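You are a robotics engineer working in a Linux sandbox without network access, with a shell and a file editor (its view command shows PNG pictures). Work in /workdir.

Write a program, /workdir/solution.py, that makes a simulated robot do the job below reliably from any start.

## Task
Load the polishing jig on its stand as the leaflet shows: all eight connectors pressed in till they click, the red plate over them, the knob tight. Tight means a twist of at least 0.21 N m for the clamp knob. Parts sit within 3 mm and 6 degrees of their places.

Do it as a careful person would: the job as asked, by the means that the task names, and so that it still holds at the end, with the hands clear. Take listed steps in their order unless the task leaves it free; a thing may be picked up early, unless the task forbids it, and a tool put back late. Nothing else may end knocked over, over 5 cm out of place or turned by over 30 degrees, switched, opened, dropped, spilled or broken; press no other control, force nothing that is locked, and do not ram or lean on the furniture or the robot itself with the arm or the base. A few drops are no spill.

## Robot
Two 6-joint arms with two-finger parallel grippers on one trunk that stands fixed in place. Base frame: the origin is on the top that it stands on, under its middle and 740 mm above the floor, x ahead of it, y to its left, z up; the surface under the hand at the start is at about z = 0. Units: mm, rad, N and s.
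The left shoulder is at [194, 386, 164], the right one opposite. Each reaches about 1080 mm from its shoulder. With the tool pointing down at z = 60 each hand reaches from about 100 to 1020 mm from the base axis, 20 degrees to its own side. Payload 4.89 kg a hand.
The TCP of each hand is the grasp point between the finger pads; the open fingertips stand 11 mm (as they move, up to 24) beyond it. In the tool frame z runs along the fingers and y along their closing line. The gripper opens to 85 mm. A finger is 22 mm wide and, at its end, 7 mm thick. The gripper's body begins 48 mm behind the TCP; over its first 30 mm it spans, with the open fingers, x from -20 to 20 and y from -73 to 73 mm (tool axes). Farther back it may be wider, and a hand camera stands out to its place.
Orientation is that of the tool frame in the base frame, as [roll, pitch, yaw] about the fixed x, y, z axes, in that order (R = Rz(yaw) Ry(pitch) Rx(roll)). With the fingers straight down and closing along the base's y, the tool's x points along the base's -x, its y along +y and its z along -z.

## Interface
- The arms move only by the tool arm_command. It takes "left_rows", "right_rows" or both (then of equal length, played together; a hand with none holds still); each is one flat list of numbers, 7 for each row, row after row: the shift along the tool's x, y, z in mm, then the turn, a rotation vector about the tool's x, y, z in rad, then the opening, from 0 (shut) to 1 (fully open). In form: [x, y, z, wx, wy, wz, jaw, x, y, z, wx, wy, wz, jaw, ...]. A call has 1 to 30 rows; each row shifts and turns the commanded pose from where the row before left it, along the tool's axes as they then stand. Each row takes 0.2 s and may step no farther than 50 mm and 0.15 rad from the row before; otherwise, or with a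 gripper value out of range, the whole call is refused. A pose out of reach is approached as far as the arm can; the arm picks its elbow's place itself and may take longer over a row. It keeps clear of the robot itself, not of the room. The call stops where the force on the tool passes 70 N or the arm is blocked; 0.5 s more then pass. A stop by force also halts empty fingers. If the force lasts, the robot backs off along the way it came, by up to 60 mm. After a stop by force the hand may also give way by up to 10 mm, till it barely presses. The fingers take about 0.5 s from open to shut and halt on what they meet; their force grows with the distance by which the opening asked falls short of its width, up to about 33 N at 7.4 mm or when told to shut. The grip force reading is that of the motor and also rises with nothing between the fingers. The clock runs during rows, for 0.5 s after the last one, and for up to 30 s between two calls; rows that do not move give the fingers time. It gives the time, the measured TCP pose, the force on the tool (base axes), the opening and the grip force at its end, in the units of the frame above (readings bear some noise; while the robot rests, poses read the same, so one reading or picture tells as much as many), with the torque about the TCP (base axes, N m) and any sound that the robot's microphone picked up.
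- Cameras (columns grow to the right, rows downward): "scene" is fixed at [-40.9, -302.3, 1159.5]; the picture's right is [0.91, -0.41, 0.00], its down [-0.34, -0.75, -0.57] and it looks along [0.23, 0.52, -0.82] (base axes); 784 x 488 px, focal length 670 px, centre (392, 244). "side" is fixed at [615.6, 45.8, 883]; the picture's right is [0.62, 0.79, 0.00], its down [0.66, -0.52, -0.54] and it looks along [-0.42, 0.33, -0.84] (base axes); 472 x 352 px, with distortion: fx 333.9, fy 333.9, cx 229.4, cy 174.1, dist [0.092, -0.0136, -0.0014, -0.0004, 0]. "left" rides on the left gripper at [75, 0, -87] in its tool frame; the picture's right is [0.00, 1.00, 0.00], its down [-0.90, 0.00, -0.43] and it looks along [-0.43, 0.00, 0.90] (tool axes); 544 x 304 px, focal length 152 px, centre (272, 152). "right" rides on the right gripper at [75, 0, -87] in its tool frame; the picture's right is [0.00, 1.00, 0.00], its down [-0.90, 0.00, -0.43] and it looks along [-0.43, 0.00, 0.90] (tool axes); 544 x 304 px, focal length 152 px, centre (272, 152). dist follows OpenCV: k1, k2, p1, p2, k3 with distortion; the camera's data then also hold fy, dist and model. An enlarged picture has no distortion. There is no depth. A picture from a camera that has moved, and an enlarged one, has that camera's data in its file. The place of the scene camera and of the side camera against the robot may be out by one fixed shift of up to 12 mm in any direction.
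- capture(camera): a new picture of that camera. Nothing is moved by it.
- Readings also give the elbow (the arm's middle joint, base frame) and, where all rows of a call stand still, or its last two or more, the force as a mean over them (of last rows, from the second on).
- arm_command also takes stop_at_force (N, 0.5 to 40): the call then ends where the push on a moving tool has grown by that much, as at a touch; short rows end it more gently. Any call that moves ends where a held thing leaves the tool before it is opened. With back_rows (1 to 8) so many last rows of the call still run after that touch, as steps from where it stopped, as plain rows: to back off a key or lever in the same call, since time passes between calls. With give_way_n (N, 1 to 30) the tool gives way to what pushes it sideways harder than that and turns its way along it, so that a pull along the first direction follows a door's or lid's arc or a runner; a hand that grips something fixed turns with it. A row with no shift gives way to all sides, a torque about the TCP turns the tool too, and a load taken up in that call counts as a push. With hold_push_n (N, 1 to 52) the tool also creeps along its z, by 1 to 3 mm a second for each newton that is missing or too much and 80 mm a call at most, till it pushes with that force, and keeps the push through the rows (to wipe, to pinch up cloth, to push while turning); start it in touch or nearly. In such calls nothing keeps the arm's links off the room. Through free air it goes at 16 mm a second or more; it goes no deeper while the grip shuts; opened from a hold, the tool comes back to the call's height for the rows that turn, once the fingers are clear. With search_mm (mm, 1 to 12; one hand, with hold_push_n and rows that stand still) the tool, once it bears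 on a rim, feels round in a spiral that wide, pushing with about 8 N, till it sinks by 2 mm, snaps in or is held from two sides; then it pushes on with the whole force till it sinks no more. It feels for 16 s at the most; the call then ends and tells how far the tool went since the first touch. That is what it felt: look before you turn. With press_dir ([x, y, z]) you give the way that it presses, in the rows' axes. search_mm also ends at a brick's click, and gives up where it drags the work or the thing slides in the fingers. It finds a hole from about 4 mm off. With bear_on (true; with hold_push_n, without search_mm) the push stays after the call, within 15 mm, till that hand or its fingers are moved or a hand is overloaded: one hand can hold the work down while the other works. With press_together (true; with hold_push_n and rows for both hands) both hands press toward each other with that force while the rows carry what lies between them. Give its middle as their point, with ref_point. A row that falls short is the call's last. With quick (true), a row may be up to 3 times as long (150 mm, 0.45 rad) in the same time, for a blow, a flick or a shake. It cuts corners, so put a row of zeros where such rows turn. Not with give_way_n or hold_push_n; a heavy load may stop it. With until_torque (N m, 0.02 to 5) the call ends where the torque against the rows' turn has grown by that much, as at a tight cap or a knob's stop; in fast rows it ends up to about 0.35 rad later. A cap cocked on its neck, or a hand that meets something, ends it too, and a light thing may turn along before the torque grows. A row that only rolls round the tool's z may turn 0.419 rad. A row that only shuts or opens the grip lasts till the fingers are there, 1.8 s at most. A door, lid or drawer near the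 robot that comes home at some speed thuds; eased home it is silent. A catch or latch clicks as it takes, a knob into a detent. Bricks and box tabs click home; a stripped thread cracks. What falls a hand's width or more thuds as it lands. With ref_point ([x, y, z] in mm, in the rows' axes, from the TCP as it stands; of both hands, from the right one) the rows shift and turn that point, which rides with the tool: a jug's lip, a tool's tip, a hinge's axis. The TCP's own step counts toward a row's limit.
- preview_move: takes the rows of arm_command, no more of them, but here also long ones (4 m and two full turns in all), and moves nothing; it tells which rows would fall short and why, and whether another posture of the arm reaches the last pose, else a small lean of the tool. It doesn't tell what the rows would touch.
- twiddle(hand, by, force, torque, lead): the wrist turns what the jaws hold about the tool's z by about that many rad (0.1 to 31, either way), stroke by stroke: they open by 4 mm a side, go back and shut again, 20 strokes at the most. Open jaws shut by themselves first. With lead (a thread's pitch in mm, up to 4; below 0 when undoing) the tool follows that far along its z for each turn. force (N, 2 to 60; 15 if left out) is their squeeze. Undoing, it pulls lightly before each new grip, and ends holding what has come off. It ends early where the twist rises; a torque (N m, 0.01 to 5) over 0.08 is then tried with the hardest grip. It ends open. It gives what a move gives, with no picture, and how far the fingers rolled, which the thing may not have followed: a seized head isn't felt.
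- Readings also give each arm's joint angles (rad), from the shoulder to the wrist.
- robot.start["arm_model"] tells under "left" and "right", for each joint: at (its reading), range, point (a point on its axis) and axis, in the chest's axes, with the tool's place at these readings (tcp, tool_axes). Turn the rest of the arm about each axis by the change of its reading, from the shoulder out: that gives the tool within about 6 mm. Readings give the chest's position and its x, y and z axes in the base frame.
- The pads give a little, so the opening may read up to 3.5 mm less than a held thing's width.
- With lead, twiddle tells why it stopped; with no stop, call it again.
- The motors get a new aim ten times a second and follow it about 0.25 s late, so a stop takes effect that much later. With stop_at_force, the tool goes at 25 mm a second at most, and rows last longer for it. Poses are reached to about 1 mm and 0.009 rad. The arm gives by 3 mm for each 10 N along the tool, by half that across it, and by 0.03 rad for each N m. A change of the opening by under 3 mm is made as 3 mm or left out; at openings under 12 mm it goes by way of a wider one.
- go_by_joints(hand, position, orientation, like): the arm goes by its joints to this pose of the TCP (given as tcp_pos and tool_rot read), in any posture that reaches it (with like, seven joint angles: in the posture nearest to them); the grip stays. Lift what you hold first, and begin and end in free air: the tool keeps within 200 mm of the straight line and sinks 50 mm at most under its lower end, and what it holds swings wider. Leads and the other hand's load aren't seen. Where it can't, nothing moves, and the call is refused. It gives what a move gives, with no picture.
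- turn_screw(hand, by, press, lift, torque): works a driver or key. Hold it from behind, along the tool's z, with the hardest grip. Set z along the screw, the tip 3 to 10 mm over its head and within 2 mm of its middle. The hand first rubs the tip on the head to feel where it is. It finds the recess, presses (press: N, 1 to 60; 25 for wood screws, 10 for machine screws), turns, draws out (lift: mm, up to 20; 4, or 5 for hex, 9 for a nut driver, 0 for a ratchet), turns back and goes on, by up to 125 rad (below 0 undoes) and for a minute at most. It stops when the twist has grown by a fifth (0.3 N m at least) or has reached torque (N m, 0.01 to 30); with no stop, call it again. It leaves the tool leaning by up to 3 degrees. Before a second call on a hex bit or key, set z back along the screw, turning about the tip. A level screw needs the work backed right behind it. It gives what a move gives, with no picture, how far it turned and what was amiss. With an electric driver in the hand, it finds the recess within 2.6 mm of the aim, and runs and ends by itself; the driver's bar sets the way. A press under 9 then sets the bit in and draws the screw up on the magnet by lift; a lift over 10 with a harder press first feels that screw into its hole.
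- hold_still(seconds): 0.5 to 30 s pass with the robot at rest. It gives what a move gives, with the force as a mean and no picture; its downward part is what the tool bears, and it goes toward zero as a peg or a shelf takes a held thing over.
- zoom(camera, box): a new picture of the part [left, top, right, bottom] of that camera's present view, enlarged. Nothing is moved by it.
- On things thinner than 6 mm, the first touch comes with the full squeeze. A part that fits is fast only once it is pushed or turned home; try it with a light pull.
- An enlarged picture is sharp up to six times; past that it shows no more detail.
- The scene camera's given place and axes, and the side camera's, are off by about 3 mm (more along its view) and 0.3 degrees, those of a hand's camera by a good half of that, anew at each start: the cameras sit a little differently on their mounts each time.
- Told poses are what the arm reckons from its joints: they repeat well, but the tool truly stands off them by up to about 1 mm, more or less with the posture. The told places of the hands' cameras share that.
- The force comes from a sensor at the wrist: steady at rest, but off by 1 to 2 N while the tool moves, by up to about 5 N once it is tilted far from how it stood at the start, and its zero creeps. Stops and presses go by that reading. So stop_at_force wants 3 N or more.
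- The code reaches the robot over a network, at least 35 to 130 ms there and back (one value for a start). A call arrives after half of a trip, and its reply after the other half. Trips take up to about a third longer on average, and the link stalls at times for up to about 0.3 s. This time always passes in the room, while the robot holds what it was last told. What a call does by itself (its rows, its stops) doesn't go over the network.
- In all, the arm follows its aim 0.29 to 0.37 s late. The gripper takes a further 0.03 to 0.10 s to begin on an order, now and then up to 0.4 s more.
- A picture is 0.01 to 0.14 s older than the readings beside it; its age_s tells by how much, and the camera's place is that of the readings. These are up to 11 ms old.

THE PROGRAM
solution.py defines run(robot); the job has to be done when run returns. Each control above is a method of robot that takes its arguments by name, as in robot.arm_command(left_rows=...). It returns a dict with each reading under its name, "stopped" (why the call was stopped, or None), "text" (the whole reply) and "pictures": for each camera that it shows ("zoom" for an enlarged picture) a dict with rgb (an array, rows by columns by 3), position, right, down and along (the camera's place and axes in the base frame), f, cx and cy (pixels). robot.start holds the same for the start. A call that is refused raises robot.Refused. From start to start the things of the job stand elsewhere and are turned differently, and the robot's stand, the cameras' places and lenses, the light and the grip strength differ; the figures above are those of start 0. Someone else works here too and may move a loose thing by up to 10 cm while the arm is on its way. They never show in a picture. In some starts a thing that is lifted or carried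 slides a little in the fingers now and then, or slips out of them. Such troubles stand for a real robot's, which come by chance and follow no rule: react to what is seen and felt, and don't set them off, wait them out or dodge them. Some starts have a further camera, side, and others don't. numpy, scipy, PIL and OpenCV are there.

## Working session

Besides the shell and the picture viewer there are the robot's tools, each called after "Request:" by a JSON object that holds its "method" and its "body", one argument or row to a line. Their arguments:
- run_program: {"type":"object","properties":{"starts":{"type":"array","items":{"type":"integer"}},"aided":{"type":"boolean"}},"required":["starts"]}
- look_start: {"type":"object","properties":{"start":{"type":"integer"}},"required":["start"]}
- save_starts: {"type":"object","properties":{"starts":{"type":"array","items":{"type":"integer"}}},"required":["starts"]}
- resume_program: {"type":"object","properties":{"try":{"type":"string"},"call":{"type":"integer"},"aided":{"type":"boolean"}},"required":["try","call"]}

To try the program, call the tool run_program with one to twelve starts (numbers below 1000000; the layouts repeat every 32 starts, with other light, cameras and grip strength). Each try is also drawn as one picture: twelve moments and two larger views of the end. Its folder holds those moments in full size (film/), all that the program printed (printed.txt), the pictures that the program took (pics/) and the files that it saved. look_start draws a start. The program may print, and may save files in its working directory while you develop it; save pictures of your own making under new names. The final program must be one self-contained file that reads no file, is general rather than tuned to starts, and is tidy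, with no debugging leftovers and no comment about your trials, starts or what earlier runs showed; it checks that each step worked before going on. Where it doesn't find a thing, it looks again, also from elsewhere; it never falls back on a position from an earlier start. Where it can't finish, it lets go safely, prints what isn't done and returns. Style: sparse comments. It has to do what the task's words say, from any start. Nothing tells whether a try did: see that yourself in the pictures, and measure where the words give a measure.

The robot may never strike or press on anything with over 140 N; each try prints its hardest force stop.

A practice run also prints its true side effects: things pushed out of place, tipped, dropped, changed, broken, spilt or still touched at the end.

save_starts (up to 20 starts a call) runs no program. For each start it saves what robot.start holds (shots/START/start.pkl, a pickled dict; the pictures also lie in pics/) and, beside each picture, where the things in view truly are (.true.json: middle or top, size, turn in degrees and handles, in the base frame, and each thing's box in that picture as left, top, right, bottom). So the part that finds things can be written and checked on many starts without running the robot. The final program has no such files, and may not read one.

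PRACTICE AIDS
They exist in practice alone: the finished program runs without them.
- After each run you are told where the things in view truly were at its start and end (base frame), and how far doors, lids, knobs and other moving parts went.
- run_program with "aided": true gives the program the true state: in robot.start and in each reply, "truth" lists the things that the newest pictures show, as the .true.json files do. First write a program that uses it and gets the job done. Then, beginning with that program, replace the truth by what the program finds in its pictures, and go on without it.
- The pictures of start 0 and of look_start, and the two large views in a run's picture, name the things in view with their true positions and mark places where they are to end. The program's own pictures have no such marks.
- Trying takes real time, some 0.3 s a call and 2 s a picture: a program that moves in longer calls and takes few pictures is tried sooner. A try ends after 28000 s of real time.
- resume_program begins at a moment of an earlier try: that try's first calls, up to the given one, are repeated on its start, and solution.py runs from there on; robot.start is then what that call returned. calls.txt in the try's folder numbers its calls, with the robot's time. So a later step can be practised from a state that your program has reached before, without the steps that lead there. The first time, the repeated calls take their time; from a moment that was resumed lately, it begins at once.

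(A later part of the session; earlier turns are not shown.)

```bash
cd /workdir && cat src/00_head.py src/10_shapes.py src/15_parts.py src/20_fit.py
```

```text
"""Loads the polishing jig: jig on its stand, eight connectors, the red plate, the knob."""
from contextlib import suppress
from dataclasses import dataclass
from functools import cached_property, lru_cache
from itertools import islice, product

import cv2
import numpy as np
from scipy.ndimage import distance_transform_edt
from scipy.optimize import least_squares
from scipy.spatial.transform import Rotation
from scipy.special import expit

PI = np.pi
inv, norm = np.linalg.inv, np.linalg.norm


def wrap(angle, period=2 * PI):
    return (angle + period / 2) % period - period / 2


def turn(vector):
    return Rotation.from_rotvec(vector).as_matrix()


def pose(position, rotation=np.eye(3)):
    T = np.eye(4)
    T[:3, :3], T[:3, 3] = rotation, position
    return T


def upright(x, y, z, yaw=0.0):
    return pose([x, y, z], turn([0, 0, yaw]))


def downward(x, y, z, yaw, lean=0.0):
    """A tool pose with the fingers down, then leant about their closing line, camera side up."""
    return pose([x, y, z], turn([0, 0, yaw]) @ turn([PI, 0, 0]) @ turn([0, lean, 0]))


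def angles_of(tool):
    return np.arctan2(tool[0, 1], -tool[1, 1]), np.arctan2(tool[2, 0], -tool[2, 2])


def apply(T, points):
    return np.asarray(points, float) @ T[:3, :3].T + T[:3, 3]


def yaw_of(T):
    return np.arctan2(T[1, 0], T[0, 0])


def tilt_of(T):
    return np.arccos(min(1.0, abs(T[2, 2])))


def nudged(T, step):
    """T shifted by step[:3] and turned about its own origin by step[3:], in the outer axes."""
    return pose(T[:3, 3] + step[:3], turn(step[3:]) @ T[:3, :3])


def shifted(T, x=0.0, y=0.0, z=0.0):
    return pose(T[:3, 3] + [x, y, z], T[:3, :3])


def step_between(A, B):
    return np.r_[B[:3, 3] - A[:3, 3], Rotation.from_matrix(B[:3, :3] @ A[:3, :3].T).as_rotvec()]


def gap(A, B):
    return norm(A[:2, 3] - B[:2, 3])


class Failed(Exception):
    pass


class Setback(Failed):
    """Something went wrong that another try may mend."""


# ---------------------------------------------------------------- shapes

MAT, DARK, METAL, WHITE, RED, BLUE, BLACK, UNKNOWN, HOLE = range(9)
COLOURS = np.array([[115, 160, 135], [55, 55, 60], [150, 150, 150], [210, 210, 205],
                    [190, 45, 40], [40, 75, 170], [10, 10, 10], [0, 0, 0]], float)


def box(sx, sy, z0, z1, colour, at=(0, 0)):
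    ring = np.array([[1, 1], [-1, 1], [-1, -1], [1, -1]]) * [sx / 2, sy / 2] + at
    return np.c_[ring, np.full(4, z0)], np.c_[ring, np.full(4, z1)], colour


def rod(diameter, z0, z1, colour, at=(0, 0), top=None):
    n = 12 if diameter < 12 else 24 if diameter < 50 else 48
    angles = np.arange(n) * 2 * PI / n
    ring = np.c_[np.cos(angles), np.sin(angles)] / (1 + np.cos(PI / n))
    return (np.c_[ring * diameter + at, np.full(n, z0)],
            np.c_[ring * (top or diameter) + at, np.full(n, z1)], colour)


def spread(ends, spacing):
    along = ends[:, 1] - ends[:, 0]
    length = norm(along, axis=1)
    count = np.maximum(1, np.round(length / spacing)).astype(int)
    edge = np.repeat(np.arange(len(ends)), count)
    share = np.concatenate([(np.arange(n) + 0.5) / n for n in count])
    return ends[edge, 0] + along[edge] * share[:, None], (along / length[:, None])[edge]


class Shape:
    """Convex solids of one colour each; those coloured HOLE are cut out of the others."""

    def __init__(self, *solids):
        normals, offsets, self.first, ends, faces, rims = [], [], [], [], [], []
        for low, high, colour in solids:
            n, k = len(low), len(normals)
            self.first.append(k)
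            sides = np.cross(np.roll(low, -1, 0) - low, high - low)
            sides /= norm(sides, axis=1)[:, None]
            normals += [*sides, [0, 0, -1], [0, 0, 1]]
            offsets += [*(sides * low).sum(1), -low[0, 2], high[0, 2]]
            for i in range(n):
                j = (i + 1) % n
                ends += [(low[i], low[j]), (high[i], high[j]), (low[j], high[j])]
                faces += [(k + i, k + n), (k + i, k + n + 1), (k + i, k + j)]
                rims += [colour == HOLE] * 3
        self.normals, self.offsets = np.array(normals, float), np.array(offsets, float)
        self.ends, self.faces, self.rims = np.array(ends), np.array(faces), np.array(rims)
        self.colours = np.array([s[2] for s in solids])
        self.corners = self.ends[:, 0]

    @cached_property
    def skeleton(self):
        """Points along the edges, about 2 mm apart."""
        points = spread(self.ends[~self.rims], 2)[0]
        return points[np.unique(np.rint(points / 1.5), axis=0, return_index=True)[1]]

    def distance(self, points):
        """How near the nearest of the points comes; below 0 inside."""
        outside = np.maximum.reduceat(self.normals @ points.T - self.offsets[:, None], self.first)
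        return outside[self.colours != HOLE].min(initial=np.inf)

    def cast(self, eye, rays):
        """Depth and colour of the first surface along each ray."""
        slope = rays @ self.normals.T + 1e-12
        depth = (self.offsets - self.normals @ eye) / slope
        enter = np.maximum.reduceat(np.where(slope < 0, depth, -np.inf), self.first, axis=1)
        leave = np.minimum.reduceat(np.where(slope > 0, depth, np.inf), self.first, axis=1)
        solid = self.colours != HOLE
        start = enter[:, solid]
        for h in np.flatnonzero(~solid):
            inside = (enter[:, [h]] <= start + 1e-3) & (start < leave[:, [h]])
            start = np.where(inside, leave[:, [h]], start)
        start = np.where((start < leave[:, solid] - 1e-3) & (start > 0), start, np.inf)
        return start.min(1), self.colours[solid][start.argmin(1)]

    def outline(self, eye, spacing):
        """Points on the edges that may bound a colour as seen from eye, with their directions."""
        facing = self.normals @ eye > self.offsets
        turning = facing[self.faces[:, 0]] != facing[self.faces[:, 1]]
        return spread(self.ends[turning | self.rims], spacing)


# ---------------------------------------------------------------- the parts

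EIGHT = tuple(range(8))
PORTS = [(40 * np.cos(k * PI / 4), 40 * np.sin(k * PI / 4)) for k in EIGHT]
SOCKETS = [(x, y) for y in (24, -24) for x in (-45, -15, 15, 45)]
STAND_FLOOR, STAND_TOP = 22.0, 30.3
PORT_FLOOR, PORT_TOP, POST_TOP, STUD_TOP = 8.0, 18.0, 33.0, 69.0
SOCKET_FLOOR, SOCKET_TOP = 16.0, 25.0
FERRULE, BODY, CONNECTOR_LENGTH = 2.8, 25.0, 55.0
HUB_TOP, KNOB_TOP, PITCH = 22.0, 20.3, 1.25


def connector_solids(at=(0, 0), z=0.0):
    return [box(9, 7.7, z + FERRULE, z + BODY, BLUE, at),
            rod(7.1, z + BODY, z + CONNECTOR_LENGTH, BLUE, at, top=3.5)]


@lru_cache
def jig_with(filled):
    # The jig's polished sides mirror the mat, so only its top face makes an outline.
    return Shape(box(120, 104, 7.5, PORT_FLOOR, METAL), rod(18, PORT_FLOOR, POST_TOP, METAL),
                 rod(8, POST_TOP, STUD_TOP, METAL),
                 *[box(15.4, 14.4, PORT_FLOOR, PORT_TOP, DARK, p) for p in PORTS],
                 *[box(9.4, 8.4, PORT_FLOOR, PORT_TOP, HOLE, PORTS[k]) for k in EIGHT if k not in filled],
                 *[solid for k in filled for solid in connector_solids(PORTS[k], PORT_FLOOR)])


@lru_cache
def holder_with(filled):
    return Shape(box(131.6, 87.8, 0, 15.5, WHITE),
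                 *[box(16, 14.6, 15.5, SOCKET_TOP, WHITE, p) for p in SOCKETS],
                 *[solid for k in filled for solid in connector_solids(SOCKETS[k], SOCKET_FLOOR)])


STAND = Shape(box(175.3, 126.6, 0, 6, DARK), box(131.4, 115.6, 6, STAND_TOP, DARK),
              box(121.2, 105.2, STAND_FLOOR, STAND_TOP, HOLE))
PLATE = Shape(rod(102, 0, 4.2, RED), rod(28, 4.2, HUB_TOP, RED),
              *[rod(9.8, 0, 4.2, HOLE, p) for p in PORTS])
KNOB = Shape(rod(30.4, 6.7, KNOB_TOP, DARK), rod(20, 0, 6.7, DARK),
             rod(10.2, KNOB_TOP - 0.1, KNOB_TOP + 0.02, BLACK))
CONNECTOR = Shape(*connector_solids())


# ---------------------------------------------------------------- pictures

class View:
    """A picture with its camera; blind lists the (shape, pose) that hide parts of it."""

    def __init__(self, picture, frame=None, blind=()):
        self.rgb, self.blind = picture["rgb"], list(blind)
        self.f, self.centre = picture["f"], np.array([picture["cx"], picture["cy"]])
        self.frame = told_frame(picture) if frame is None else frame
        self.size = np.array(self.rgb.shape[1::-1])
        self.smooth = cv2.GaussianBlur(self.rgb.astype(np.float32), (0, 0), 0.8)

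    @cached_property
    def maps(self):
        return colour_maps(self.rgb)

    @property
    def eye(self):
        return self.frame[:3, 3]

    def project(self, points):
        local = apply(inv(self.frame), points)
        return self.centre + self.f * local[..., :2] / np.maximum(local[..., 2:], 1e-3)

    def rays(self, pixels):
        local = np.c_[(pixels - self.centre) / self.f, np.ones(len(pixels))]
        return local @ self.frame[:3, :3].T

    def shows(self, pixels, margin=0):
        return ((pixels > margin) & (pixels < self.size - margin)).all(-1)

    def sample(self, pixels, image=None):
        grid = np.clip(pixels - 0.5, -9, 9999).astype(np.float32)
        return cv2.remap(self.smooth if image is None else image, grid[..., 0], grid[..., 1],
                         cv2.INTER_LINEAR, borderMode=cv2.BORDER_REPLICATE)

    def expected(self, pixels, things):
        """The colour that things, standing on the mat, would give at each pixel."""
        rays = self.rays(pixels)
        nearest, seen = np.full(len(rays), np.inf), np.full(len(rays), MAT)
        for shape, T in [*things, *self.blind]:
            depth, colour = shape.cast(apply(inv(T), self.eye), rays @ T[:3, :3])
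            seen = np.where(depth < nearest, colour, seen)
            nearest = np.minimum(depth, nearest)
        return seen, nearest


def told_frame(picture):
    axes = np.c_[picture["right"], picture["down"], picture["along"]]
    return pose(picture["position"], Rotation.from_matrix(axes).as_matrix())


STEP = 0.5


class Edges:
    """Where a shape should show colour borders in a view, and the picture's contrast across them."""

    def __init__(self, view, shape, T, others, reach):
        scale = view.f / apply(inv(view.frame), T[:3, 3])[2]
        points, along = shape.outline(apply(inv(T), view.eye), 5 / scale)
        pixels = view.project(apply(T, points))
        tangent = view.project(apply(T, points + 0.1 * along)) - pixels
        stretch = norm(tangent, axis=1)
        normal = tangent[:, ::-1] * [1, -1] / (stretch[:, None] + 1e-9)
        keep = view.shows(pixels, 4) & (stretch > 0.02 * scale)
        points, pixels, normal = points[keep], pixels[keep], normal[keep]

        across = np.array([-2, -0.1, 0.1, 2])[:, None, None]
        seen, depth = view.expected((pixels + across * normal).reshape(-1, 2), [(shape, T), *others])
        seen, depth = seen.reshape(4, -1), depth.reshape(4, -1)
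        own = apply(inv(view.frame), apply(T, points))[:, 2]
        keep = ((seen[0] == seen[1]) & (seen[2] == seen[3]) & (seen[1] != seen[2])
                & (seen != UNKNOWN).all(0) & (depth[1:3].min(0) > own - 1.5))
        self.view, self.points, self.normal = view, points[keep], normal[keep]
        self.pixels, self.sides = pixels[keep], seen[1:3, keep].T

        change = COLOURS[self.sides[:, 1]] - COLOURS[self.sides[:, 0]]
        black = (self.sides == DARK).any(1, keepdims=True)
        weight = change - np.where(black, 0.5, 0.85) * change.mean(1, keepdims=True)
        weight /= (weight * change).sum(1, keepdims=True)
        self.half = int(max(3, reach * scale) / STEP)
        offsets = np.arange(-self.half - 2, self.half + 3) * STEP
        grid = self.pixels[:, None] + offsets[:, None] * self.normal[:, None]
        aside = self.normal[:, None, ::-1] * [1, -1]
        self.contrast = np.zeros((len(grid), 2 * self.half + 1))
        self.brighter = np.zeros(len(grid))
        if len(grid):
            colour = sum(view.sample(grid + k * aside) for k in (-1.5, 0, 1.5)) / 3
            rise = colour[:, 4:] - colour[:, :-4]
            self.contrast = np.einsum("nkc,nc->nk", rise, weight)
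            self.brighter = np.tanh(rise[:, self.half].mean(1) / 10)

    def shift(self, T):
        return ((self.view.project(apply(T, self.points)) - self.pixels) * self.normal).sum(1)

    def slopes(self, T, axes):
        steps = np.diag([0.1] * 3 + [1e-3] * 3)[axes]
        return np.stack([self.shift(nudged(T, s)) / s.sum() for s in steps], 1)

    def peaks(self):
        """The offset in pixels of the strongest border across each point, and whether it is clear."""
        n = np.arange(len(self.contrast))
        best = self.contrast[:, 1:-1].argmax(1) + 1
        a, b, c = (self.contrast[n, best + k] for k in (-1, 0, 1))
        fine = np.clip(0.5 * (a - c) / np.minimum(a - 2 * b + c, -1e-9), -1, 1)
        return (best + fine - self.half) * STEP, (b > 0.07) & (b >= a) & (b >= c)


@dataclass
class Fit:
    T: np.ndarray
    score: float
    count: int


# Each round of a fit: how far from the shape's edges it looks in mm, and how far off one may be in pixels.
FINE = ((0.8, 2.0), (0.8, 1.2), (0.8, 0.8), (0.8, 0.6))
ROUGH = ((12, 16), (8, 10), (5, 6), (3, 4), (1.5, 2.5))


def fit(views, shape, T, others, reach, swing, loose, rounds=FINE):
    """Moves a shape onto its edges in the views, searching reach mm and swing rad round T.

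    loose gives how far each of the six ways to move is to be expected (0: not at all);
    score is the share of the shape's edges that were found in the end.
    """
    loose = np.array(loose, float)
    if reach:
        T = coarse_fit(views, shape, T, others, reach, swing)
    start, axes = T, np.flatnonzero(loose)
    score, count = 0.0, 0
    for margin, width in rounds:
        edges = [Edges(view, shape, T, others, margin) for view in views]
        count = sum(len(e.points) for e in edges)
        if count < 12:
            return Fit(T, 0.0, count)
        offset, clear = (np.concatenate(x) for x in zip(*(e.peaks() for e in edges)))
        # The last unknown is how far bright areas bleed into dark ones.
        slopes = np.vstack([np.c_[e.slopes(T, axes), e.brighter] for e in edges])
        moved = step_between(start, T)
        prior = np.diag(1 / np.r_[loose[axes], 0.3] ** 2)
        step = np.zeros(len(axes) + 1)
        for _ in range(5):
            weight = clear / (1 + ((offset - slopes @ step) / width) ** 2) ** 2
            step = np.linalg.solve(slopes.T * weight @ slopes + prior,
                                   slopes.T * weight @ offset - prior @ np.r_[moved[axes], 0])
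        T = nudged(T, np.eye(6)[:, axes] @ step[:-1])
        score = np.mean(clear & (np.abs(offset - slopes @ step) < 1.2))
    return Fit(T, float(score), count)


def coarse_fit(views, shape, T, others, reach, swing):
    """The shift in x and y and the turn about z, on a grid, that put the most edges on borders."""
    radius = np.abs(shape.corners[:, :2]).max()
    shifts = np.linspace(-reach, reach, 21)
    swings = np.linspace(-swing, swing, 2 * int(min(7, swing * radius / 0.7)) + 1)
    swings -= swings.mean()
    grid = np.stack(np.meshgrid(shifts, shifts, swings), -1).reshape(-1, 3)
    votes = -1e-3 * np.abs(grid).sum(1)
    for view in views:
        edges = Edges(view, shape, T, others, 1.5 * reach + swing * radius)
        if len(edges.points):
            strength = cv2.blur(np.clip(edges.contrast, 0, 0.25), (5, 1))
            index = np.rint(edges.slopes(T, [0, 1, 5]) @ grid.T / STEP).astype(int) + edges.half
            votes += np.take_along_axis(strength, np.clip(index, 0, 2 * edges.half), 1).sum(0)
    dx, dy, dyaw = grid[votes.argmax()]
    return nudged(T, np.array([dx, dy, 0, 0, 0, dyaw]))
```

```bash
cd /workdir && cat src/30_find.py src/35_loose.py src/50_plan.py
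```

```text
# ---------------------------------------------------------------- spotting parts from afar

def ramp(x, low, high):
    return np.clip((x - low) / (high - low), 0, 1)


def colour_maps(rgb):
    """How much each pixel looks like each material, with the mat as the reference for the light."""
    image = cv2.GaussianBlur(rgb.astype(np.float32), (0, 0), 0.6) + 4
    r, g, b = cv2.split(image)
    green = (g > 1.15 * r) & (g < 2.2 * r) & (g > 0.95 * b) & (g > 70)
    usual = np.median(image[green], 0) if green.mean() > 0.01 else COLOURS[MAT]
    small = cv2.resize(np.dstack([image, np.ones_like(g)]) * green[..., None], None,
                       fx=1 / 8, fy=1 / 8, interpolation=cv2.INTER_AREA)
    small = cv2.GaussianBlur(small, (0, 0), 7)
    local = (small[..., :3] + 0.02 * usual) / (small[..., 3:] + 0.02)
    image = image / cv2.resize(local, g.shape[::-1]) * COLOURS[MAT]
    r, g, b = np.moveaxis(np.log(image), 2, 0)
    light = image.mean(2) / COLOURS[MAT].mean()
    red = ramp(r - g, 0.25, 0.6)
    blue = ramp(b - g, 0.15, 0.4) * ramp(b - r, 0.4, 0.7)
    mat = ramp(g - r, 0.1, 0.22) * ramp(g - b, -0.03, 0.06) * ramp(light, 0.4, 0.55)
    grey = np.clip(1 - red - blue - mat, 0, 1)
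    maps = dict(mat=mat, red=red, blue=blue, grey=grey, dark=grey * ramp(-light, -1.0, -0.7),
                pale=grey * ramp(light, 0.7, 1.0), shade=np.log(light),
                tint=ramp(image @ [-0.5, -0.5, 1], 22, 62))
    return {name: m.astype(np.float32) for name, m in maps.items()}


def circle(radius, n=16, phase=0.0):
    angles = np.arange(n) * 2 * PI / n + phase
    return radius * np.c_[np.cos(angles), np.sin(angles)]


def patch(sx, sy, n=7):
    x, y = np.meshgrid(np.linspace(-sx / 2, sx / 2, n), np.linspace(-sy / 2, sy / 2, n))
    return np.c_[x.ravel(), y.ravel()]


def border(sx, sy, n=9):
    points = patch(sx, sy, n)
    return points[(np.abs(points) > [sx / 2 - 0.01, sy / 2 - 0.01]).any(1)]


@dataclass
class Part:
    """clues: (map, height, points that should have it, points that shouldn't, worst, best)."""
    name: str
    shape: Shape
    radius: float
    period: float
    yaws: int
    clues: list
    tilts: tuple = (0, 0.25)


NOWHERE = np.zeros((0, 2))
AROUND_PORTS = np.vstack([p + border(11, 10, 3) for p in np.array(PORTS)])
PARTS = {part.name: part for part in [
    Part("stand", STAND, 108, PI, 24, [
        ("dark", 15, patch(160, 110), NOWHERE, 0.4, 0.95),
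        ("dark", 12, border(164, 114), border(192, 144), 0.2, 0.9),
        ("mat", 10, border(204, 156), NOWHERE, 0.0, 0.7)]),
    Part("jig", jig_with(()), 80, PI, 24, [
        ("grey", 8, patch(108, 92), NOWHERE, 0.5, 0.9),
        ("mat", 8, border(132, 116), border(110, 94), 0.1, 0.9),
        ("shade", 14, np.vstack([circle(42, 8, PI / 8), circle(22, 8)]), AROUND_PORTS, 0.03, 0.4)]),
    Part("holder", holder_with(EIGHT), 80, PI, 24, [
        ("pale", 15, np.vstack([patch(120, 8), border(122, 78)]), NOWHERE, 0.2, 0.7),
        ("blue", 36, np.array(SOCKETS), NOWHERE, -0.3, 0.6),
        ("mat", 10, border(150, 106), border(122, 78), 0.1, 0.8)]),
    Part("plate", PLATE, 52, PI / 4, 1, [
        ("red", 4, np.vstack([circle(15), circle(30), circle(46)]), circle(58), 0.4, 0.9),
        ("mat", 2, circle(64), NOWHERE, 0.0, 0.7)], (0, 0.4, PI)),
    Part("knob", KNOB, 16, 2 * PI, 1, [
        ("dark", 14, np.vstack([circle(5, 6), circle(11)]), NOWHERE, 0.5, 0.95),
        ("shade", 12, circle(23), circle(9), 0.2, 0.8),
        ("mat", 12, circle(26), NOWHERE, 0.1, 0.8)], (0, 0.7, PI / 2, PI))]}
CELL = 2.5


def plan_grid(low, high, cell):
    xs, ys = (np.arange(a, b, cell) for a, b in zip(low, high))
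    return np.stack(np.meshgrid(xs, ys), -1)


def flatten(view, image, grid, z):
    """An image of the view, laid on the level plane at height z; also where the view covers it."""
    pixels = view.project(np.dstack([grid, np.full(grid.shape[:2], z)]))
    return view.sample(pixels, image), view.shows(pixels)


def stencil(plus, minus, yaw):
    half = int(norm(np.vstack([plus, minus]), axis=1).max() / CELL) + 1
    kernel = np.zeros((2 * half + 1,) * 2, np.float32)
    for points, sign in ((plus, 1), (minus, -1)):
        i, j = (np.rint(points @ turn([0, 0, yaw])[:2, :2].T / CELL).astype(int) + half).T
        np.add.at(kernel, (j, i), sign / max(1, len(points)))
    return kernel


def likeness(view, part, clues, grid, height=0.0):
    """How well the clues fit a level part at each of its yaws and each place of the grid."""
    scores = np.ones((part.yaws, *grid.shape[:2]), np.float32)
    for name, z, plus, minus, worst, best in clues:
        layer = np.multiply(*flatten(view, view.maps[name], grid, height + z))
        for k, score in enumerate(scores):
            kernel = stencil(plus, minus, k * part.period / part.yaws)
            value = cv2.filter2D(layer, -1, kernel, borderType=cv2.BORDER_CONSTANT)
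            score *= ramp(value, worst, best) + 0.1 * ramp(value, best, 2 * best - worst)
    return scores


def spot(view, part, low, high, most=3):
    """The likeliest places (score, pose) of a part on the bench between two corners."""
    grid = plan_grid(np.array(low) - part.radius, np.array(high) + part.radius, CELL)
    scores = likeness(view, part, part.clues, grid)
    top = scores.max(0) * ((grid >= low) & (grid <= high)).all(2)
    found = []
    while len(found) < most and top.max() > 0.03:
        j, i = np.unravel_index(top.argmax(), top.shape)
        found.append((float(top[j, i]), upright(*grid[j, i], 0, scores[:, j, i].argmax() * part.period / part.yaws)))
        top[norm(grid - grid[j, i], axis=2) < max(40, part.radius)] = 0
    return found


def fit_tumbled(views, part, shape, near, others):
    """The pose of a part that may lie at any height and slant, from views of it from several sides."""
    grid = plan_grid(near[:2] - 60 - part.radius, near[:2] + 60 + part.radius, CELL)
    clues, heights = [clue for clue in part.clues if clue[0] != "mat"], np.arange(0, 100, 7)
    votes = np.array([np.prod([likeness(view, part, clues, grid, z) + 0.05 for view in views], 0) for z in heights])
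    level, k, j, i = np.unravel_index(votes.argmax(), votes.shape)
    middle = pose([0, 0, clues[0][1]])
    centre = upright(*grid[j, i], heights[level], k * part.period / part.yaws) @ middle
    starts = [centre @ pose([0, 0, 0], turn([*axis, 0])) @ inv(middle)
              for tilt in part.tilts for axis in circle(tilt, 6 if tilt % PI else 1)]

    def refined(T, rounds):
        return fit(views, shape, T, others, 0, 0, (20, 20, 20, 0.5, 0.5, 0.5), rounds)

    rough = sorted((refined(T, ROUGH) for T in starts), key=lambda f: -f.score)
    spins = (0, -PI / 12, PI / 12) if part.name == "plate" else (0,)
    return max((refined(f.T @ upright(0, 0, 0, spin), ROUGH[2:] + FINE) for f in rough[:3] for spin in spins),
               key=lambda f: f.score)


# ---------------------------------------------------------------- a connector that lies astray

BODY_MIDDLE = pose([0, 0, 14])
STANDING = 0.12


def beyond(view, pixels, T):
    """How far the pixels lie outside the silhouette of a connector at T, in mm."""
    gaps = []
    for low, high, _ in connector_solids():
        corners = view.project(apply(T, np.vstack([low, high])))
        ring = corners[cv2.convexHull(corners.astype(np.float32), returnPoints=False).ravel()]
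        normals = (np.roll(ring, -1, 0) - ring)[:, ::-1] * [1, -1]
        normals /= norm(normals, axis=1)[:, None] + 1e-9
        gaps.append((pixels @ normals.T - (ring * normals).sum(1)).max(1))
    return np.min(gaps, 0) * apply(inv(view.frame), T[:3, 3])[2] / view.f


class OddBlue:
    """The blue in a view that the known connectors don't account for."""

    def __init__(self, view, connectors, things):
        self.view, self.things = view, things
        self.pixels = plan_grid((0.5, 0.5), view.size, 1)
        self.known = np.zeros(self.pixels.shape[:2], bool)
        for T in connectors:
            near = self.around(T, 45)
            self.known[near] |= beyond(view, self.pixels[near], T) < 2.5
        self.blue = view.maps["tint"] * ~self.known

    def around(self, T, radius):
        middle = apply(T, [0, 0, CONNECTOR_LENGTH / 2])
        scale = self.view.f / max(50, apply(inv(self.view.frame), middle)[2])
        return norm(self.pixels - self.view.project(middle), axis=2) < radius * scale

    def blobs(self):
        """Where each patch of blue would lie if it were a little above the bench."""
        _, _, stats, middles = cv2.connectedComponentsWithStats((self.blue > 0.4).astype(np.uint8))
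        rays = self.view.rays(middles[1:] + 0.5)
        depth = (20 - self.view.eye[2]) / np.minimum(rays[:, 2], -1e-3)
        area = stats[1:, cv2.CC_STAT_AREA] * (depth / self.view.f) ** 2
        return (self.view.eye + rays * depth[:, None])[(area > 25) & (area < 1200)]

    def at(self, points):
        pixels = self.view.project(points)
        return self.view.sample(pixels, cv2.GaussianBlur(self.blue + np.float32(0.3) * self.known, (0, 0), 4)) * self.view.shows(pixels)

    def evidence(self, T, margin):
        """The pixels round a connector at T that can tell about it, and their blue."""
        near = self.around(T, 45) & ~self.known
        near[::2] = False
        pixels, blue = self.pixels[near], self.blue[near]
        near = beyond(self.view, pixels, T) < margin
        pixels, blue = pixels[near], blue[near]
        own = self.view.expected(pixels, [(CONNECTOR, T)])
        hidden = (own[0] != MAT) & (self.view.expected(pixels, self.things)[1] <= own[1])
        return pixels[~hidden | (blue > 0.5)], blue[~hidden | (blue > 0.5)]


def pointing(axis):
    """A turn that takes z to the axis and keeps y level."""
    return turn([0, 0, np.arctan2(axis[1], axis[0])]) @ turn([0, np.arccos(np.clip(axis[2], -1, 1)), 0])


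def fit_silhouette(sights, T, widths):
    """Moves a connector onto the blue, with edges of these softnesses in turn; the score is the overlap."""
    for width in widths:
        seen = [(sight.view, *sight.evidence(T, 4 + 6 * width)) for sight in sights]
        blue, middle = np.concatenate([s[2] for s in seen]), T @ BODY_MIDDLE

        def moved(step):
            return nudged(middle, step * [1, 1, 1, 0.05, 0.05, 0.05]) @ inv(BODY_MIDDLE)

        def cover(step):
            return np.concatenate([expit(-beyond(view, pixels, moved(step)) / width) for view, pixels, _ in seen])

        step = least_squares(lambda s: np.r_[cover(s - 1) - blue, 0.1 * (s - 1)], np.ones(6), diff_step=0.02, max_nfev=12).x - 1
        T, model = moved(step), cover(step)
    return Fit(T, np.minimum(model, blue).sum() / (np.maximum(model, blue).sum() + 1), int(blue.sum()))


def fit_stray(sights, near):
    """The pose of a connector close to a point, from views of it from several sides."""
    level = plan_grid(near[:2] - 40, near[:2] + 40, 2).reshape(-1, 2)
    points = np.stack([np.c_[level, np.full(len(level), z)] for z in range(3, 70, 2)])
    votes = np.prod([sight.at(points) + 0.1 for sight in sights], 0)
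    votes *= 1 - norm(level - near[:2], axis=1) / 150
    middle = points.reshape(-1, 3)[votes.argmax()]
    axes = np.array([[*heading * np.sin(tilt), np.cos(tilt)]
                     for tilt in np.arange(0, 2.2, PI / 16) for heading in circle(1, 1 + int(36 * np.sin(tilt)))])
    lines = middle + np.linspace(-8, 36, 12)[:, None] * axes[:, None]
    axis = axes[np.prod([sight.at(lines) + 0.1 for sight in sights], 0).sum(1).argmax()]
    starts = [pose(middle + along * axis, pointing(way)) @ inv(BODY_MIDDLE)
              for along, way in ((0, axis), (20, -axis), (0, (0, 0, 1)))]
    best = max((fit_silhouette(sights, T, (1.5, 0.7)) for T in starts), key=lambda f: f.score)
    return max((fit_silhouette(sights, best.T @ upright(0, 0, 0, roll), (0.5, 0.25)) for roll in np.arange(4) * PI / 4),
               key=lambda f: f.score)


def settled(T, things):
    """A connector's pose with its faces level or upright, lowered or raised onto what lies under it."""
    if tilt_of(T) < STANDING and T[2, 2] > 0:
        T = upright(*apply(T, [0, 0, 14]) - [0, 0, 14], yaw_of(T))
    else:
        T = pose(T[:3, 3], pointing(T[:3, 2]))
    along = np.arange(0, CONNECTOR_LENGTH + 1, 2.5)
    points = apply(T, along[:, None] * [0, 0, 1])
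    points[:, 2] -= np.where(along <= BODY, 4.2, 2.8) * np.sin(tilt_of(T))
    gaps, eye = points[:, 2], points.mean(0) + [0, 0, 5000]
    for shape, P in things:
        depth = shape.cast(apply(inv(P), eye), (points - eye) @ P[:3, :3])[0]
        gaps = np.minimum(gaps, (depth - 1) * 5000)
    return shifted(T, z=-gaps.min()) if abs(gaps.min()) < 4 else T


# ---------------------------------------------------------------- choosing how to hold a part

TRAVEL = 106.0
LEANS = (0, 0.1, -0.1, 0.2, -0.2, 0.3, -0.3, 0.4, -0.4, 0.5, -0.5, 0.65, -0.65)


@dataclass
class Grip:
    """holds are poses of the tool on a part; each may be turned about the part's axis in so many turns."""
    shape: Shape
    width: int
    slack: int
    turns: int
    symmetry: int
    holds: list

    @property
    def opening(self):
        return self.width + self.slack + 2

    def tool(self, i, n):
        return upright(0, 0, 0, i * 2 * PI / self.turns) @ self.holds[n]


def pinch(width, height, depth, lean, aside=0.0):
    """Pinches a part at a height on its axis, that deep in the pads and that far off their middle."""
    return downward(0, 0, height, 0, lean) @ pose([aside, 0, depth - fingertips(width)])


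def pinches(width, height, depth, lowest, leans=LEANS):
    """A pinch for each lean, raised till the pads stay above lowest."""
    return [pinch(width, max(height, lowest + depth * np.cos(lean) + 11 * abs(np.sin(lean))), depth, lean)
            for lean in leans]


def flanks(height, lean, roll=0.0):
    """Pinches of a lying connector, the pads just clear of what it lies on."""
    past_axis = 3.2 - 11 * abs(np.cos(lean)) - 8 * abs(roll)
    tool = shifted(upright(0, 0, 0, roll) @ pinch(9, height, 0, lean), x=np.sign(lean) * past_axis)
    return [shifted(tool, y=y) for y in (0, 2, -2)]


def endwise(yaw, lean, aside):
    """Pinches a lying connector by its two ends."""
    height = 11 * abs(np.sin(lean)) - aside * np.sin(lean) - 3.2
    return inv(LYING) @ downward(0, 0, height, yaw, lean) @ pose([aside, 0, -fingertips(CONNECTOR_LENGTH)])


LYING = pose([-CONNECTOR_LENGTH / 2, 0, 0], turn([0, PI / 2, 0]))
OFF_CENTRE = [pinch(9, 23, 6, side * lean, side * 5) for lean in (0.26, 0.3, 0.34) for side in (1, -1)]
GRIPS = dict(jig=Grip(jig_with(()), 18, 10, 24, 2, pinches(18, 27, 7, 11)),
             connector=Grip(CONNECTOR, 9, 5, 4, 2, pinches(9, 23, 6, 12.5) + OFF_CENTRE),
             plate=Grip(PLATE, 28, 10, 24, 8, pinches(28, 16, 8, 7.5)),
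             knob=Grip(KNOB, 30, 10, 48, 48, pinches(30, 14, 8.5, 4, (*LEANS, 0.8, -0.8, 0.95, -0.95))))
ON_BOOT = Grip(CONNECTOR, 0, 0, 8, 8, [pinch(0, CONNECTOR_LENGTH + 3, 0, lean) for lean in LEANS[:9]])
RAISING = Grip(CONNECTOR, 9, 5, 2, 2, pinches(9, 20, 6, 3) + [
    tool for lean in (0.85, 1, 1.1, 1.2, 1.3) for tool in flanks(12.5, lean)])
MOVING = Grip(CONNECTOR, 9, 5, 2, 2, [
    tool for height, side, lean in product((13, 24, 0), (1, -1), (0, 0.25, -0.25, 0.5, -0.5))
    for tool in flanks(height, side * (PI / 2 + lean))])
ASKEW = Grip(CONNECTOR, 9, 5, 2, 2, [
    tool for height, side, lean, roll in
    product((13, 24, 0, 36, 46), (1, -1), (0, 0.3, -0.3, 0.6, -0.6, 0.9), (0, 0.3, -0.3))
    for tool in flanks(height, side * (PI / 2 + lean), roll)])
ENDWISE = Grip(CONNECTOR, 55, 8, 2, 2, [
    endwise(yaw, lean, aside) for yaw, lean, aside in
    product((PI / 2, -PI / 2), (0, 0.25, -0.25, 0.5, -0.5), (0, 3.5, -3.5, 7, -7))
    if (11 - aside * np.sign(lean)) * abs(lean) < 2.5])


def backed(tool, height):
    """The tool raised by a height, square to its closing line."""
    way = [0, 0, 1] - tool[2, 1] * tool[:3, 1]
    return shifted(tool, *height * way / max(0.5, way[2]))


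def hover(tool, part):
    return backed(tool, max(TRAVEL - part[2, 3], 35))


class Site:
    """A pose of a part among other things, and what each way to hold it there costs each hand.

    With like, only the holds that work best at that other site are weighed.
    """

    def __init__(self, bench, grip, T, things, key=None, like=None):
        self.grip, self.T, self.key = grip, T, key
        self.cost = {hand: np.full((grip.turns, len(grip.holds)), np.inf) for hand in bench.hands}
        for i, n in product(range(grip.turns), like.best_holds() if like else range(len(grip.holds))):
            tool = self.tool(i, n)
            strains = [hand.strain(tool) + hand.strain(hover(tool, T)) / 2 for hand in bench.hands]
            if min(strains) == np.inf:
                continue
            room = min(clearance(tool, grip.width, things),
                       clearance(tool, grip.width + grip.slack, [*things, (grip.shape, T)]))
            common = tilt_of(tool) / 2 + 0.08 * max(0, 3 - room) + bench.crowding(tool)
            for hand, strain in zip(bench.hands, strains):
                if room > 0.5 and (tilt_of(tool) < 0.7 or bench.room_to_lean(hand, tool)):
                    self.cost[hand][i, n] = common + strain + hand.squeeze(tool, grip.opening) / 10

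    def tool(self, i, n):
        return self.T @ self.grip.tool(i, n)

    def least(self):
        return min(cost.min() for cost in self.cost.values())

    def best_holds(self):
        return {n for cost in self.cost.values() for n in cost.min(0).argsort()[:6] if cost[:, n].min() < 10}


@dataclass
class Plan:
    """grasp is the tool's pose on the part, spin the part's turn from its target's pose."""
    hand: Hand
    source: Site
    target: Site
    grasp: np.ndarray
    spin: np.ndarray


def cheapest(hand, sources, targets):
    """(cost, source, its turn, target, its turn, hold) of the best way from a source to a target."""
    best = (np.inf,)
    for a, b in product(sources, targets):
        if a.grip is not b.grip:
            continue
        i, j = np.indices((a.grip.turns,) * 2)
        alike = (i - j) * a.grip.symmetry % a.grip.turns == 0
        costs = np.where(alike[..., None], a.cost[hand][:, None] + b.cost[hand], np.inf)
        if costs.min() < best[0]:
            i, j, n = np.unravel_index(costs.argmin(), costs.shape)
            best = (costs.min(), a, i, b, j, n)
    return best
```

```bash
cd /workdir && cat src/40_hand.py
```

```text
# ---------------------------------------------------------------- the gripper

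FULL_OPENING = 85.0
CAMERA_MOUNT = pose([75, 0, -87.4], turn([0, -np.arcsin(0.4303), 0]) @ turn([0, 0, PI / 2]))
# The gripper's solids are outlines in the tool's y and z, drawn out along its x.
SIDEWAYS = pose([0, 0, 0], np.array([[0, 0, 1], [1, 0, 0], [0, 1, 0]]))


def fingertips(opening):
    """How far the fingertips stand beyond the TCP."""
    return np.sqrt(57.15 ** 2 - (opening / 2 - 4.9) ** 2) - 32.6


def slab(outline, low, high, colour=UNKNOWN):
    ring = cv2.convexHull(np.array(outline, np.float32))[:, 0].astype(float)
    return (*(np.c_[ring, np.full(len(ring), z)] for z in (low, high)), colour)


@lru_cache
def gripper(opening):
    y, z = opening / 2, fingertips(opening)
    knuckle = (62 + opening / 15, -61 - opening / 4)
    finger = [([(y, z), (y + 7, z), (y + 7, z - 37), (y, z - 37)], 11),
              ([(y + 7, z - 6), (y + 13, z - 6), (y + 13, z - 37), (y + 7, z - 37)], 7.5),
              ([(y + 1, z - 37), (y + 13, z - 37), (y + 27, z - 43), (y + 31, z - 52), (y + 1, z - 52)], 14),
              ([(y + 30, z - 47), (y + 20, z - 52), (30, -90), knuckle, (knuckle[0], -92)], 14),
              ([(y + 2, z - 39), (y + 14, z - 39), (20, -80), (7, -80)], 18)]
    palm = slab([(-20, -46), (20, -46), (41, -72), (38, -90), (-38, -90), (-41, -72)], -20, 20)
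    return Shape(palm, box(80, 200, -40, 40, UNKNOWN, (0, -185)), box(56, 55, 40, 100, UNKNOWN, (0, -102)),
                 *[slab(np.multiply(outline, [side, 1]), -half, half)
                   for outline, half in finger for side in (1, -1)])


def pad_faces(opening):
    """The finger pads as the camera sees them, with the closing line as the shape's z."""
    tip, inner = fingertips(opening), opening / 2
    arc = 5 * np.array([[1, 0], [0.87, 0.5], [0.5, 0.87], [0, 1]]) + [6, tip - 5]
    outline = [*arc, *arc * [-1, 1], (11, tip - 37), (-11, tip - 37)]
    return Shape(*[slab(outline, z, z + 6.5, DARK) for z in (inner, -inner - 6.5)],
                 *[box(22, 30, z, z + 24, UNKNOWN, (0, tip - 21)) for z in (inner + 6.5, -inner - 30.5)])


def clearance(tool, opening, things):
    """The least gap between the gripper and the things or the bench."""
    body, frame = gripper(opening), tool @ SIDEWAYS
    corners = apply(frame, body.corners)
    least = corners[:, 2].min()
    for shape, T in things:
        if gap(T, tool) < 220 + 100 * (tool[2, 2] > -0.7):
            points = shape.skeleton[shape.skeleton @ T[2, :3] + T[2, 3] > corners[:, 2].min() - 5]
            if len(points):
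                least = min(least, body.distance(apply(inv(frame) @ T, points)),
                            shape.distance(apply(inv(T), corners[corners[:, 2] < 95])))
    return least


# ---------------------------------------------------------------- one arm

WRIST_OFFSET, WRIST_LINK, TOOL_LENGTH, STRETCHED = 134.0, 100.0, 242.0, 817.0
HOUSING_RADIUS, HOUSING_LENGTH = 86.0, 205.0
GIVE = np.array([0.15, 0.15, 0.33])
HIGH, SWING = 320.0, 0.145


@dataclass
class Load:
    """held is the part's pose in the tool's frame; home is the tool's pose where it took the part at origin."""
    name: str
    grip: "Grip"
    held: np.ndarray
    home: np.ndarray
    origin: np.ndarray


def housing_width(height):
    """How far the shoulder's housing stands out from its axis at a height above that axis."""
    return np.sqrt(np.maximum(0, HOUSING_RADIUS ** 2 - height ** 2))


class Hand:
    def __init__(self, robot, name):
        self.robot, self.name = robot, name
        model = robot.start["arm_model"][name]
        self.shoulder = np.array(model["point"][0]) + robot.start["chest position"]
        self.outward = np.sign(self.shoulder[1])
        self.lens = robot.start["pictures"][name]
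        self.mount, self.calibration, self.camera_errors = CAMERA_MOUNT, 0.0, []
        self.sounds, self.load = [], None
        self.read(robot.start)
        self.aim, self.jaw = self.tcp, FULL_OPENING
        self.first_swing, self.most_swing = self.swing(self.tcp), PI

    def read(self, reply):
        rotation = Rotation.from_euler("xyz", reply[self.name + "_tool_rot"]).as_matrix()
        self.tcp = pose(reply[self.name + "_tcp_pos"], rotation)
        self.force = np.array(reply.get(self.name + "_mean force", reply[self.name + "_force"]))
        self.torque = np.array(reply[self.name + "_ft_torque"])
        self.opening = reply[self.name + "_opening"]
        self.sounds += [str(reply["heard"])] if reply.get("heard") else []
        return reply

    # Reach

    def bearing(self, point):
        x, y = point[:2] - self.shoulder[:2]
        return wrap(np.arctan2(y, x) - self.outward * PI / 4) + self.outward * PI / 4

    def posture(self, T):
        """The wrist's distance and direction from the base, the arm's span, the last joint's angle
        and the height of the wrist's lower joint."""
        wrist = T[:3, 3] - TOOL_LENGTH * T[:3, 2]
        radius = max(norm(wrist[:2] - self.shoulder[:2]), WRIST_OFFSET)
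        out = np.sqrt(radius ** 2 - WRIST_OFFSET ** 2)
        azimuth = self.bearing(wrist) + self.outward * np.arcsin(WRIST_OFFSET / radius)
        ahead = np.array([np.cos(azimuth), np.sin(azimuth), 0])
        link = T[:3, 2] @ ahead * np.array([0, 0, 1]) - T[2, 2] * ahead
        link /= norm(link)
        joint = wrist[2] - WRIST_LINK * link[2]
        span = np.hypot(out - WRIST_LINK * link @ ahead, joint - self.shoulder[2])
        return out, azimuth, span, np.arctan2(link @ T[:3, 1], -link @ T[:3, 0]), min(joint, wrist[2])

    def swing(self, T):
        return self.outward * self.posture(T)[1]

    def mind(self, points):
        """Limits the outward swing, in which the shoulder's housing sweeps low over the bench."""
        x, y, z = (points - self.shoulder).T
        radius, width = np.hypot(x, y), housing_width(z)
        swings = self.outward * np.arctan2(y, x) + PI / 2 - np.arcsin(np.minimum(1, width / radius))
        self.most_swing = swings[(radius < HOUSING_LENGTH) & (width > 0)].min(initial=PI)

    def dodge(self, T):
        """T moved out as far as it takes for the load to clear the shoulder's housing."""
        if self.load is None:
            return T
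        frame = upright(*self.shoulder, self.posture(T)[1])
        ahead, aside, up = apply(inv(frame) @ T @ self.load.held, self.load.grip.shape.skeleton).T
        lack = (housing_width(up) - ahead)[-self.outward * aside < HOUSING_LENGTH].max(initial=0)
        return shifted(T, *lack * frame[:3, 0])

    def strain(self, T):
        """How awkward a pose is for this arm; infinite where it is surely out of reach."""
        out, azimuth, span, roll, height = self.posture(T)
        if (out < 150 or span > STRETCHED - 6 or abs(roll) > 2.9 or height < 105
                or self.outward * azimuth > self.most_swing):
            return np.inf
        low = max(0, 75 - T[2, 3])
        cramped, folded = 190 + 15 * np.cos(roll) + low - out, 178 + 0.4 * low - out
        wrist = T[:2, 3] - TOOL_LENGTH * T[:2, 2]
        intruding = 400 - norm(wrist - self.shoulder[:2] * [1, -1])
        limits = [cramped / 70, folded / 12, (span - 770) / 100, intruding / 70]
        return norm(np.maximum(0, limits)) ** 2 + 0.01 * abs(roll)

    def squeeze(self, T, opening):
        """How far the gripper comes too near the arm's own base and shoulder."""
        if gap(T, pose(self.shoulder)) > 300:
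            return 0.0
        frame = upright(*self.shoulder, self.posture(T)[1])
        ahead, aside, up = apply(inv(frame) @ T @ SIDEWAYS, gripper(opening).corners).T
        beside = np.maximum(0, np.abs(aside + self.outward * 98) - 60)
        return max(0, 100 - np.hypot(ahead, aside)[up < 60].min(initial=100), 80 - norm([ahead, beside, up], axis=0).min())

    def route(self, A, B, keep_out=240.0, height=0.0):
        """Level waypoints from A to B that go round the base and keep the last joint in its range."""
        (yaw_a, lean_a), (yaw_b, lean_b) = angles_of(A), angles_of(B)
        (_, azimuth_a, _, roll_a, _), (_, azimuth_b, _, roll_b, _) = self.posture(A), self.posture(B)
        twist = azimuth_b - azimuth_a - roll_b + roll_a
        twist += wrap(yaw_b - yaw_a - twist)
        a, b = A[:2, 3] - self.shoulder[:2], B[:2, 3] - self.shoulder[:2]
        first, sweep = self.bearing(A[:3, 3]), self.bearing(B[:3, 3]) - self.bearing(A[:3, 3])
        z = max(A[2, 3], B[2, 3], height)
        count = int(min(20, 1 + max(norm(a - b) / 60, abs(twist) / 0.4, abs(sweep) / 0.25)))
        path = [shifted(A, z=z - A[2, 3])]
        for t in np.arange(1, count) / count:
            point = a + t * (b - a)
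            bearing = first + t * sweep if abs(sweep) > 2 else first + wrap(np.arctan2(*point[::-1]) - first)
            away = np.array([np.cos(bearing), np.sin(bearing)])
            T = downward(*self.shoulder[:2] + norm(point) * away, z, yaw_a + bearing - first + t * (twist - sweep),
                         np.clip(lean_a + t * (lean_b - lean_a), -0.65, 0.65))
            radius = (T[:2, 3] - TOOL_LENGTH * T[:2, 2] - self.shoulder[:2]) @ away
            path.append(shifted(T, *away * (np.clip(radius, keep_out, 940 - z / 2) - radius)))
        return path + [shifted(B, z=z - B[2, 3]), B]

    def preview(self, path, opening=None):
        rows = np.array(self.rows(path, 1e4, 1.5))
        rows[:, 6] = (opening or self.jaw) / FULL_OPENING
        return self.robot.preview_move(**{self.name + "_rows": rows.ravel().tolist()})["text"]

    def can_follow(self, path):
        return "short" not in self.preview(path)

    def way_to(self, B, then=(), opening=None):
        """A route that the arm can follow to B and on through the further poses, or None."""
        for keep_out, height in ((240, 0), (320, 0), (280, HIGH)):
            path = self.route(self.aim, B, keep_out, height)
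            if max(map(self.swing, path)) > max(self.most_swing, self.swing(self.aim) + 0.01):
                continue
            text = self.preview([*path, *then], opening)
            if "short" not in text:
                return path
            note('    preview', self.name, B, len(path), text[:260])  # dbg
            if "no clear posture" in text:
                break
        return None

    def can_work(self, tool, part, opening):
        """Whether the arm gets down to a pose from the travel height, with some play."""
        inward = self.shoulder[:2] - tool[:2, 3]
        play = 3 * inward / norm(inward)
        then = [backed(tool, 30), shifted(tool, *play, -4), shifted(tool, *-play)]
        return self.way_to(hover(tool, part), then, opening) is not None

    # Moves

    def steps(self, path, step, swing):
        poses = [self.aim]
        for T in path:
            first, change = poses[-1], step_between(poses[-1], T)
            n = int(max(norm(change[:3]) / step, norm(change[3:]) / swing)) + 1
            poses += [nudged(first, change * i / n) for i in range(1, n + 1)]
        return poses

    def rows(self, path, step, swing):
        poses = self.steps(path, step, swing)
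        return [[*step_between(np.eye(4), inv(A) @ B), self.jaw / FULL_OPENING] for A, B in zip(poses, poses[1:])]

    def play(self, path, step=40.0, **options):
        """Commands the poses in turn, whatever the tool meets; False if the call was stopped."""
        rows = self.rows(path, step, SWING)
        for i in range(0, len(rows), 30):
            flat = np.ravel(rows[i:i + 30]).tolist()
            if self.read(self.robot.arm_command(**{self.name + "_rows": flat}, **options))["stopped"]:
                self.aim = self.tcp
                return False
        self.aim = path[-1]
        return True

    def move(self, *path, step=40.0, **options):
        """Goes through the poses in free air; False if it didn't arrive."""
        path = [self.dodge(T) for T in self.steps(path, step, SWING)[1:]]
        self.play(path, step, **options)
        miss = step_between(path[-1], self.tcp)
        arrived = norm(miss[:3]) < 2.5 and norm(miss[3:]) < 0.03
        self.aim = nudged(path[-1], 0.4 * miss) if arrived else self.tcp
        self.check_hold()
        return arrived

    def check_hold(self):
        if self.load and self.opening < 2:
            name, self.load = self.load.name, None
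            raise Setback(f"the {name} slipped out of the fingers")

    def go(self, B):
        path = self.way_to(B)
        if path is None:
            raise Setback(f"the {self.name} arm can't get to its place")
        if not self.move(*path) and not (gap(self.tcp, self.dodge(B)) < 10 and self.move(B)):
            nearest = np.argmin([norm(step_between(T, self.tcp)[:3]) for T in path])
            self.move(path[max(0, nearest - 1)], step=15)
            raise Setback(f"the {self.name} arm was held up")

    def rise(self, height, step=25.0):
        self.move(shifted(self.aim, z=max(0, height - self.aim[2, 3])), step=step)

    def keep_off(self, track):
        """Draws back from the other arm's track, swinging out no farther than it stood at first."""
        def room(T):
            return min(360, norm(track - T[:2, 3], axis=1).min())

        swings = np.linspace(0, np.clip(self.first_swing, 0, self.most_swing - 0.05), 4)
        rest = max((upright(*self.shoulder[:2], 0, self.outward * swing)
                    @ downward(out, -self.outward * WRIST_OFFSET, HIGH, PI)
                    for swing in swings for out in (270, 420, 570)), key=room)
        if self.tcp[2, 3] < HIGH - 40:
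            self.rise(HIGH)
        if room(self.tcp) < room(rest) - 20:
            self.go(rest)

    def grip(self, opening):
        self.jaw, self.load = float(opening), None
        self.play([self.aim])

    def lower(self, goal):
        """Lowers the tool gently as far as goal, or till it just touches."""
        if not (self.play([shifted(goal, z=10)], step=5, stop_at_force=5) and self.play([goal], step=1, stop_at_force=4)):
            self.play([shifted(goal, z=self.tcp[2, 3] + 0.7 - goal[2, 3])])
        self.check_hold()

    def rest(self):
        self.read(self.robot.hold_still(seconds=0.5))

    def press(self, goal, force, zero):
        """Lowers the tool to goal, giving way sideways, till it clicks or pushes with that force.

        zero is the force reading in free air. Gives the pose that the tool came to.
        """
        give = self.tcp[:3, :3] * GIVE @ self.tcp[:3, :3].T
        stalls, aside, sink = 0, np.zeros(2), 0.0
        start = shifted(goal, z=self.tcp[2, 3] - goal[2, 3])
        for _ in range(40):
            push, height = self.force - zero, self.tcp[2, 3]
            if self.clicked() or stalls == 2 or height < goal[2, 3] - 4:
                break
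            if self.aim[2, 3] < height - 8 - push[2] * give[2, 2]:
                self.aim = self.tcp
                raise Setback(f"the {self.name} arm can't reach down far enough")
            aside += 0.12 * (push[:2] - np.clip(push[:2], -0.8, 0.8))
            sink += np.clip((force - push[2]) * give[2, 2], -3, 3)
            self.play([shifted(start, *aside - max(0, push[2]) * give[:2, 2], -sink)], step=3.1)
            self.check_hold()
            stuck = self.tcp[2, 3] > height - 0.3 and self.force[2] - zero[2] > 0.85 * force
            stalls = stalls + 1 if stuck else 0
        reached = pose(self.tcp[:3, 3], goal[:3, :3])
        self.play([reached], step=4)
        return reached

    def clicked(self):
        return any("snap" in sound or "click" in sound for sound in self.sounds)

    # Pictures

    def lookout(self, radius, bearing, yaw=0.0):
        """A pose high over the bench, the camera facing away from the base unless turned by yaw."""
        return upright(*self.shoulder[:2], 0, bearing) @ downward(np.clip(radius, 290, 760), 0, HIGH - 20, PI + yaw)

    def look(self, points=None):
        """A picture from the hand, enlarged to the given points if any."""
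        self.rest()
        if points is None:
            picture = self.robot.capture(camera=self.name)["pictures"][self.name]
        else:
            whole = View(self.lens, self.tcp @ self.mount)
            pixels = np.clip(whole.project(points), 0, whole.size)
            share = (np.ptp(pixels, axis=0) + 8) / whole.size
            half = whole.size / 2 * np.clip(share.max(), 1 / 6, 1)
            middle = np.clip((pixels.min(0) + pixels.max(0)) / 2, half, whole.size - half)
            crop = [int(round(v)) for v in (*(middle - half), *(middle + half))]
            picture = self.robot.zoom(camera=self.name, box=crop)["pictures"]["zoom"]
        # The camera's told pose is steadier than the tool's, but off it by a fixed amount.
        told = told_frame(picture)
        self.camera_errors.append(step_between(told, self.tcp @ CAMERA_MOUNT))
        self.tcp = nudged(told, np.median(self.camera_errors, 0)) @ inv(CAMERA_MOUNT)
        return View(picture, self.tcp @ self.mount, [(gripper(round(self.opening)), self.tcp @ SIDEWAYS)])

    def calibrate(self):
        """Finds how the camera sits on the hand from where it sees the open fingers."""
        self.grip(FULL_OPENING)
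        view = self.look(apply(self.tcp, [[11, 54, 18], [11, -54, -20], [-11, 0, 0]]))
        view.blind = []
        pads, T = pad_faces(self.opening), self.tcp @ pose([0, 0, 0], turn([PI / 2, 0, 0]))
        loose = (3, 3, 3, 0, 0, 0)
        tries = [fit([view], pads, shifted(T, z=z), (), 6, 0, loose) for z in (-4, -2, 0, 2, 4)]
        best = fit([view], pads, max(tries, key=lambda f: f.score).T, (), 0, 0, loose)
        if best.score > max(0.6, self.calibration):
            self.calibration = best.score
            self.mount = pose(-apply(inv(self.tcp), best.T[:3, 3])) @ self.mount
```

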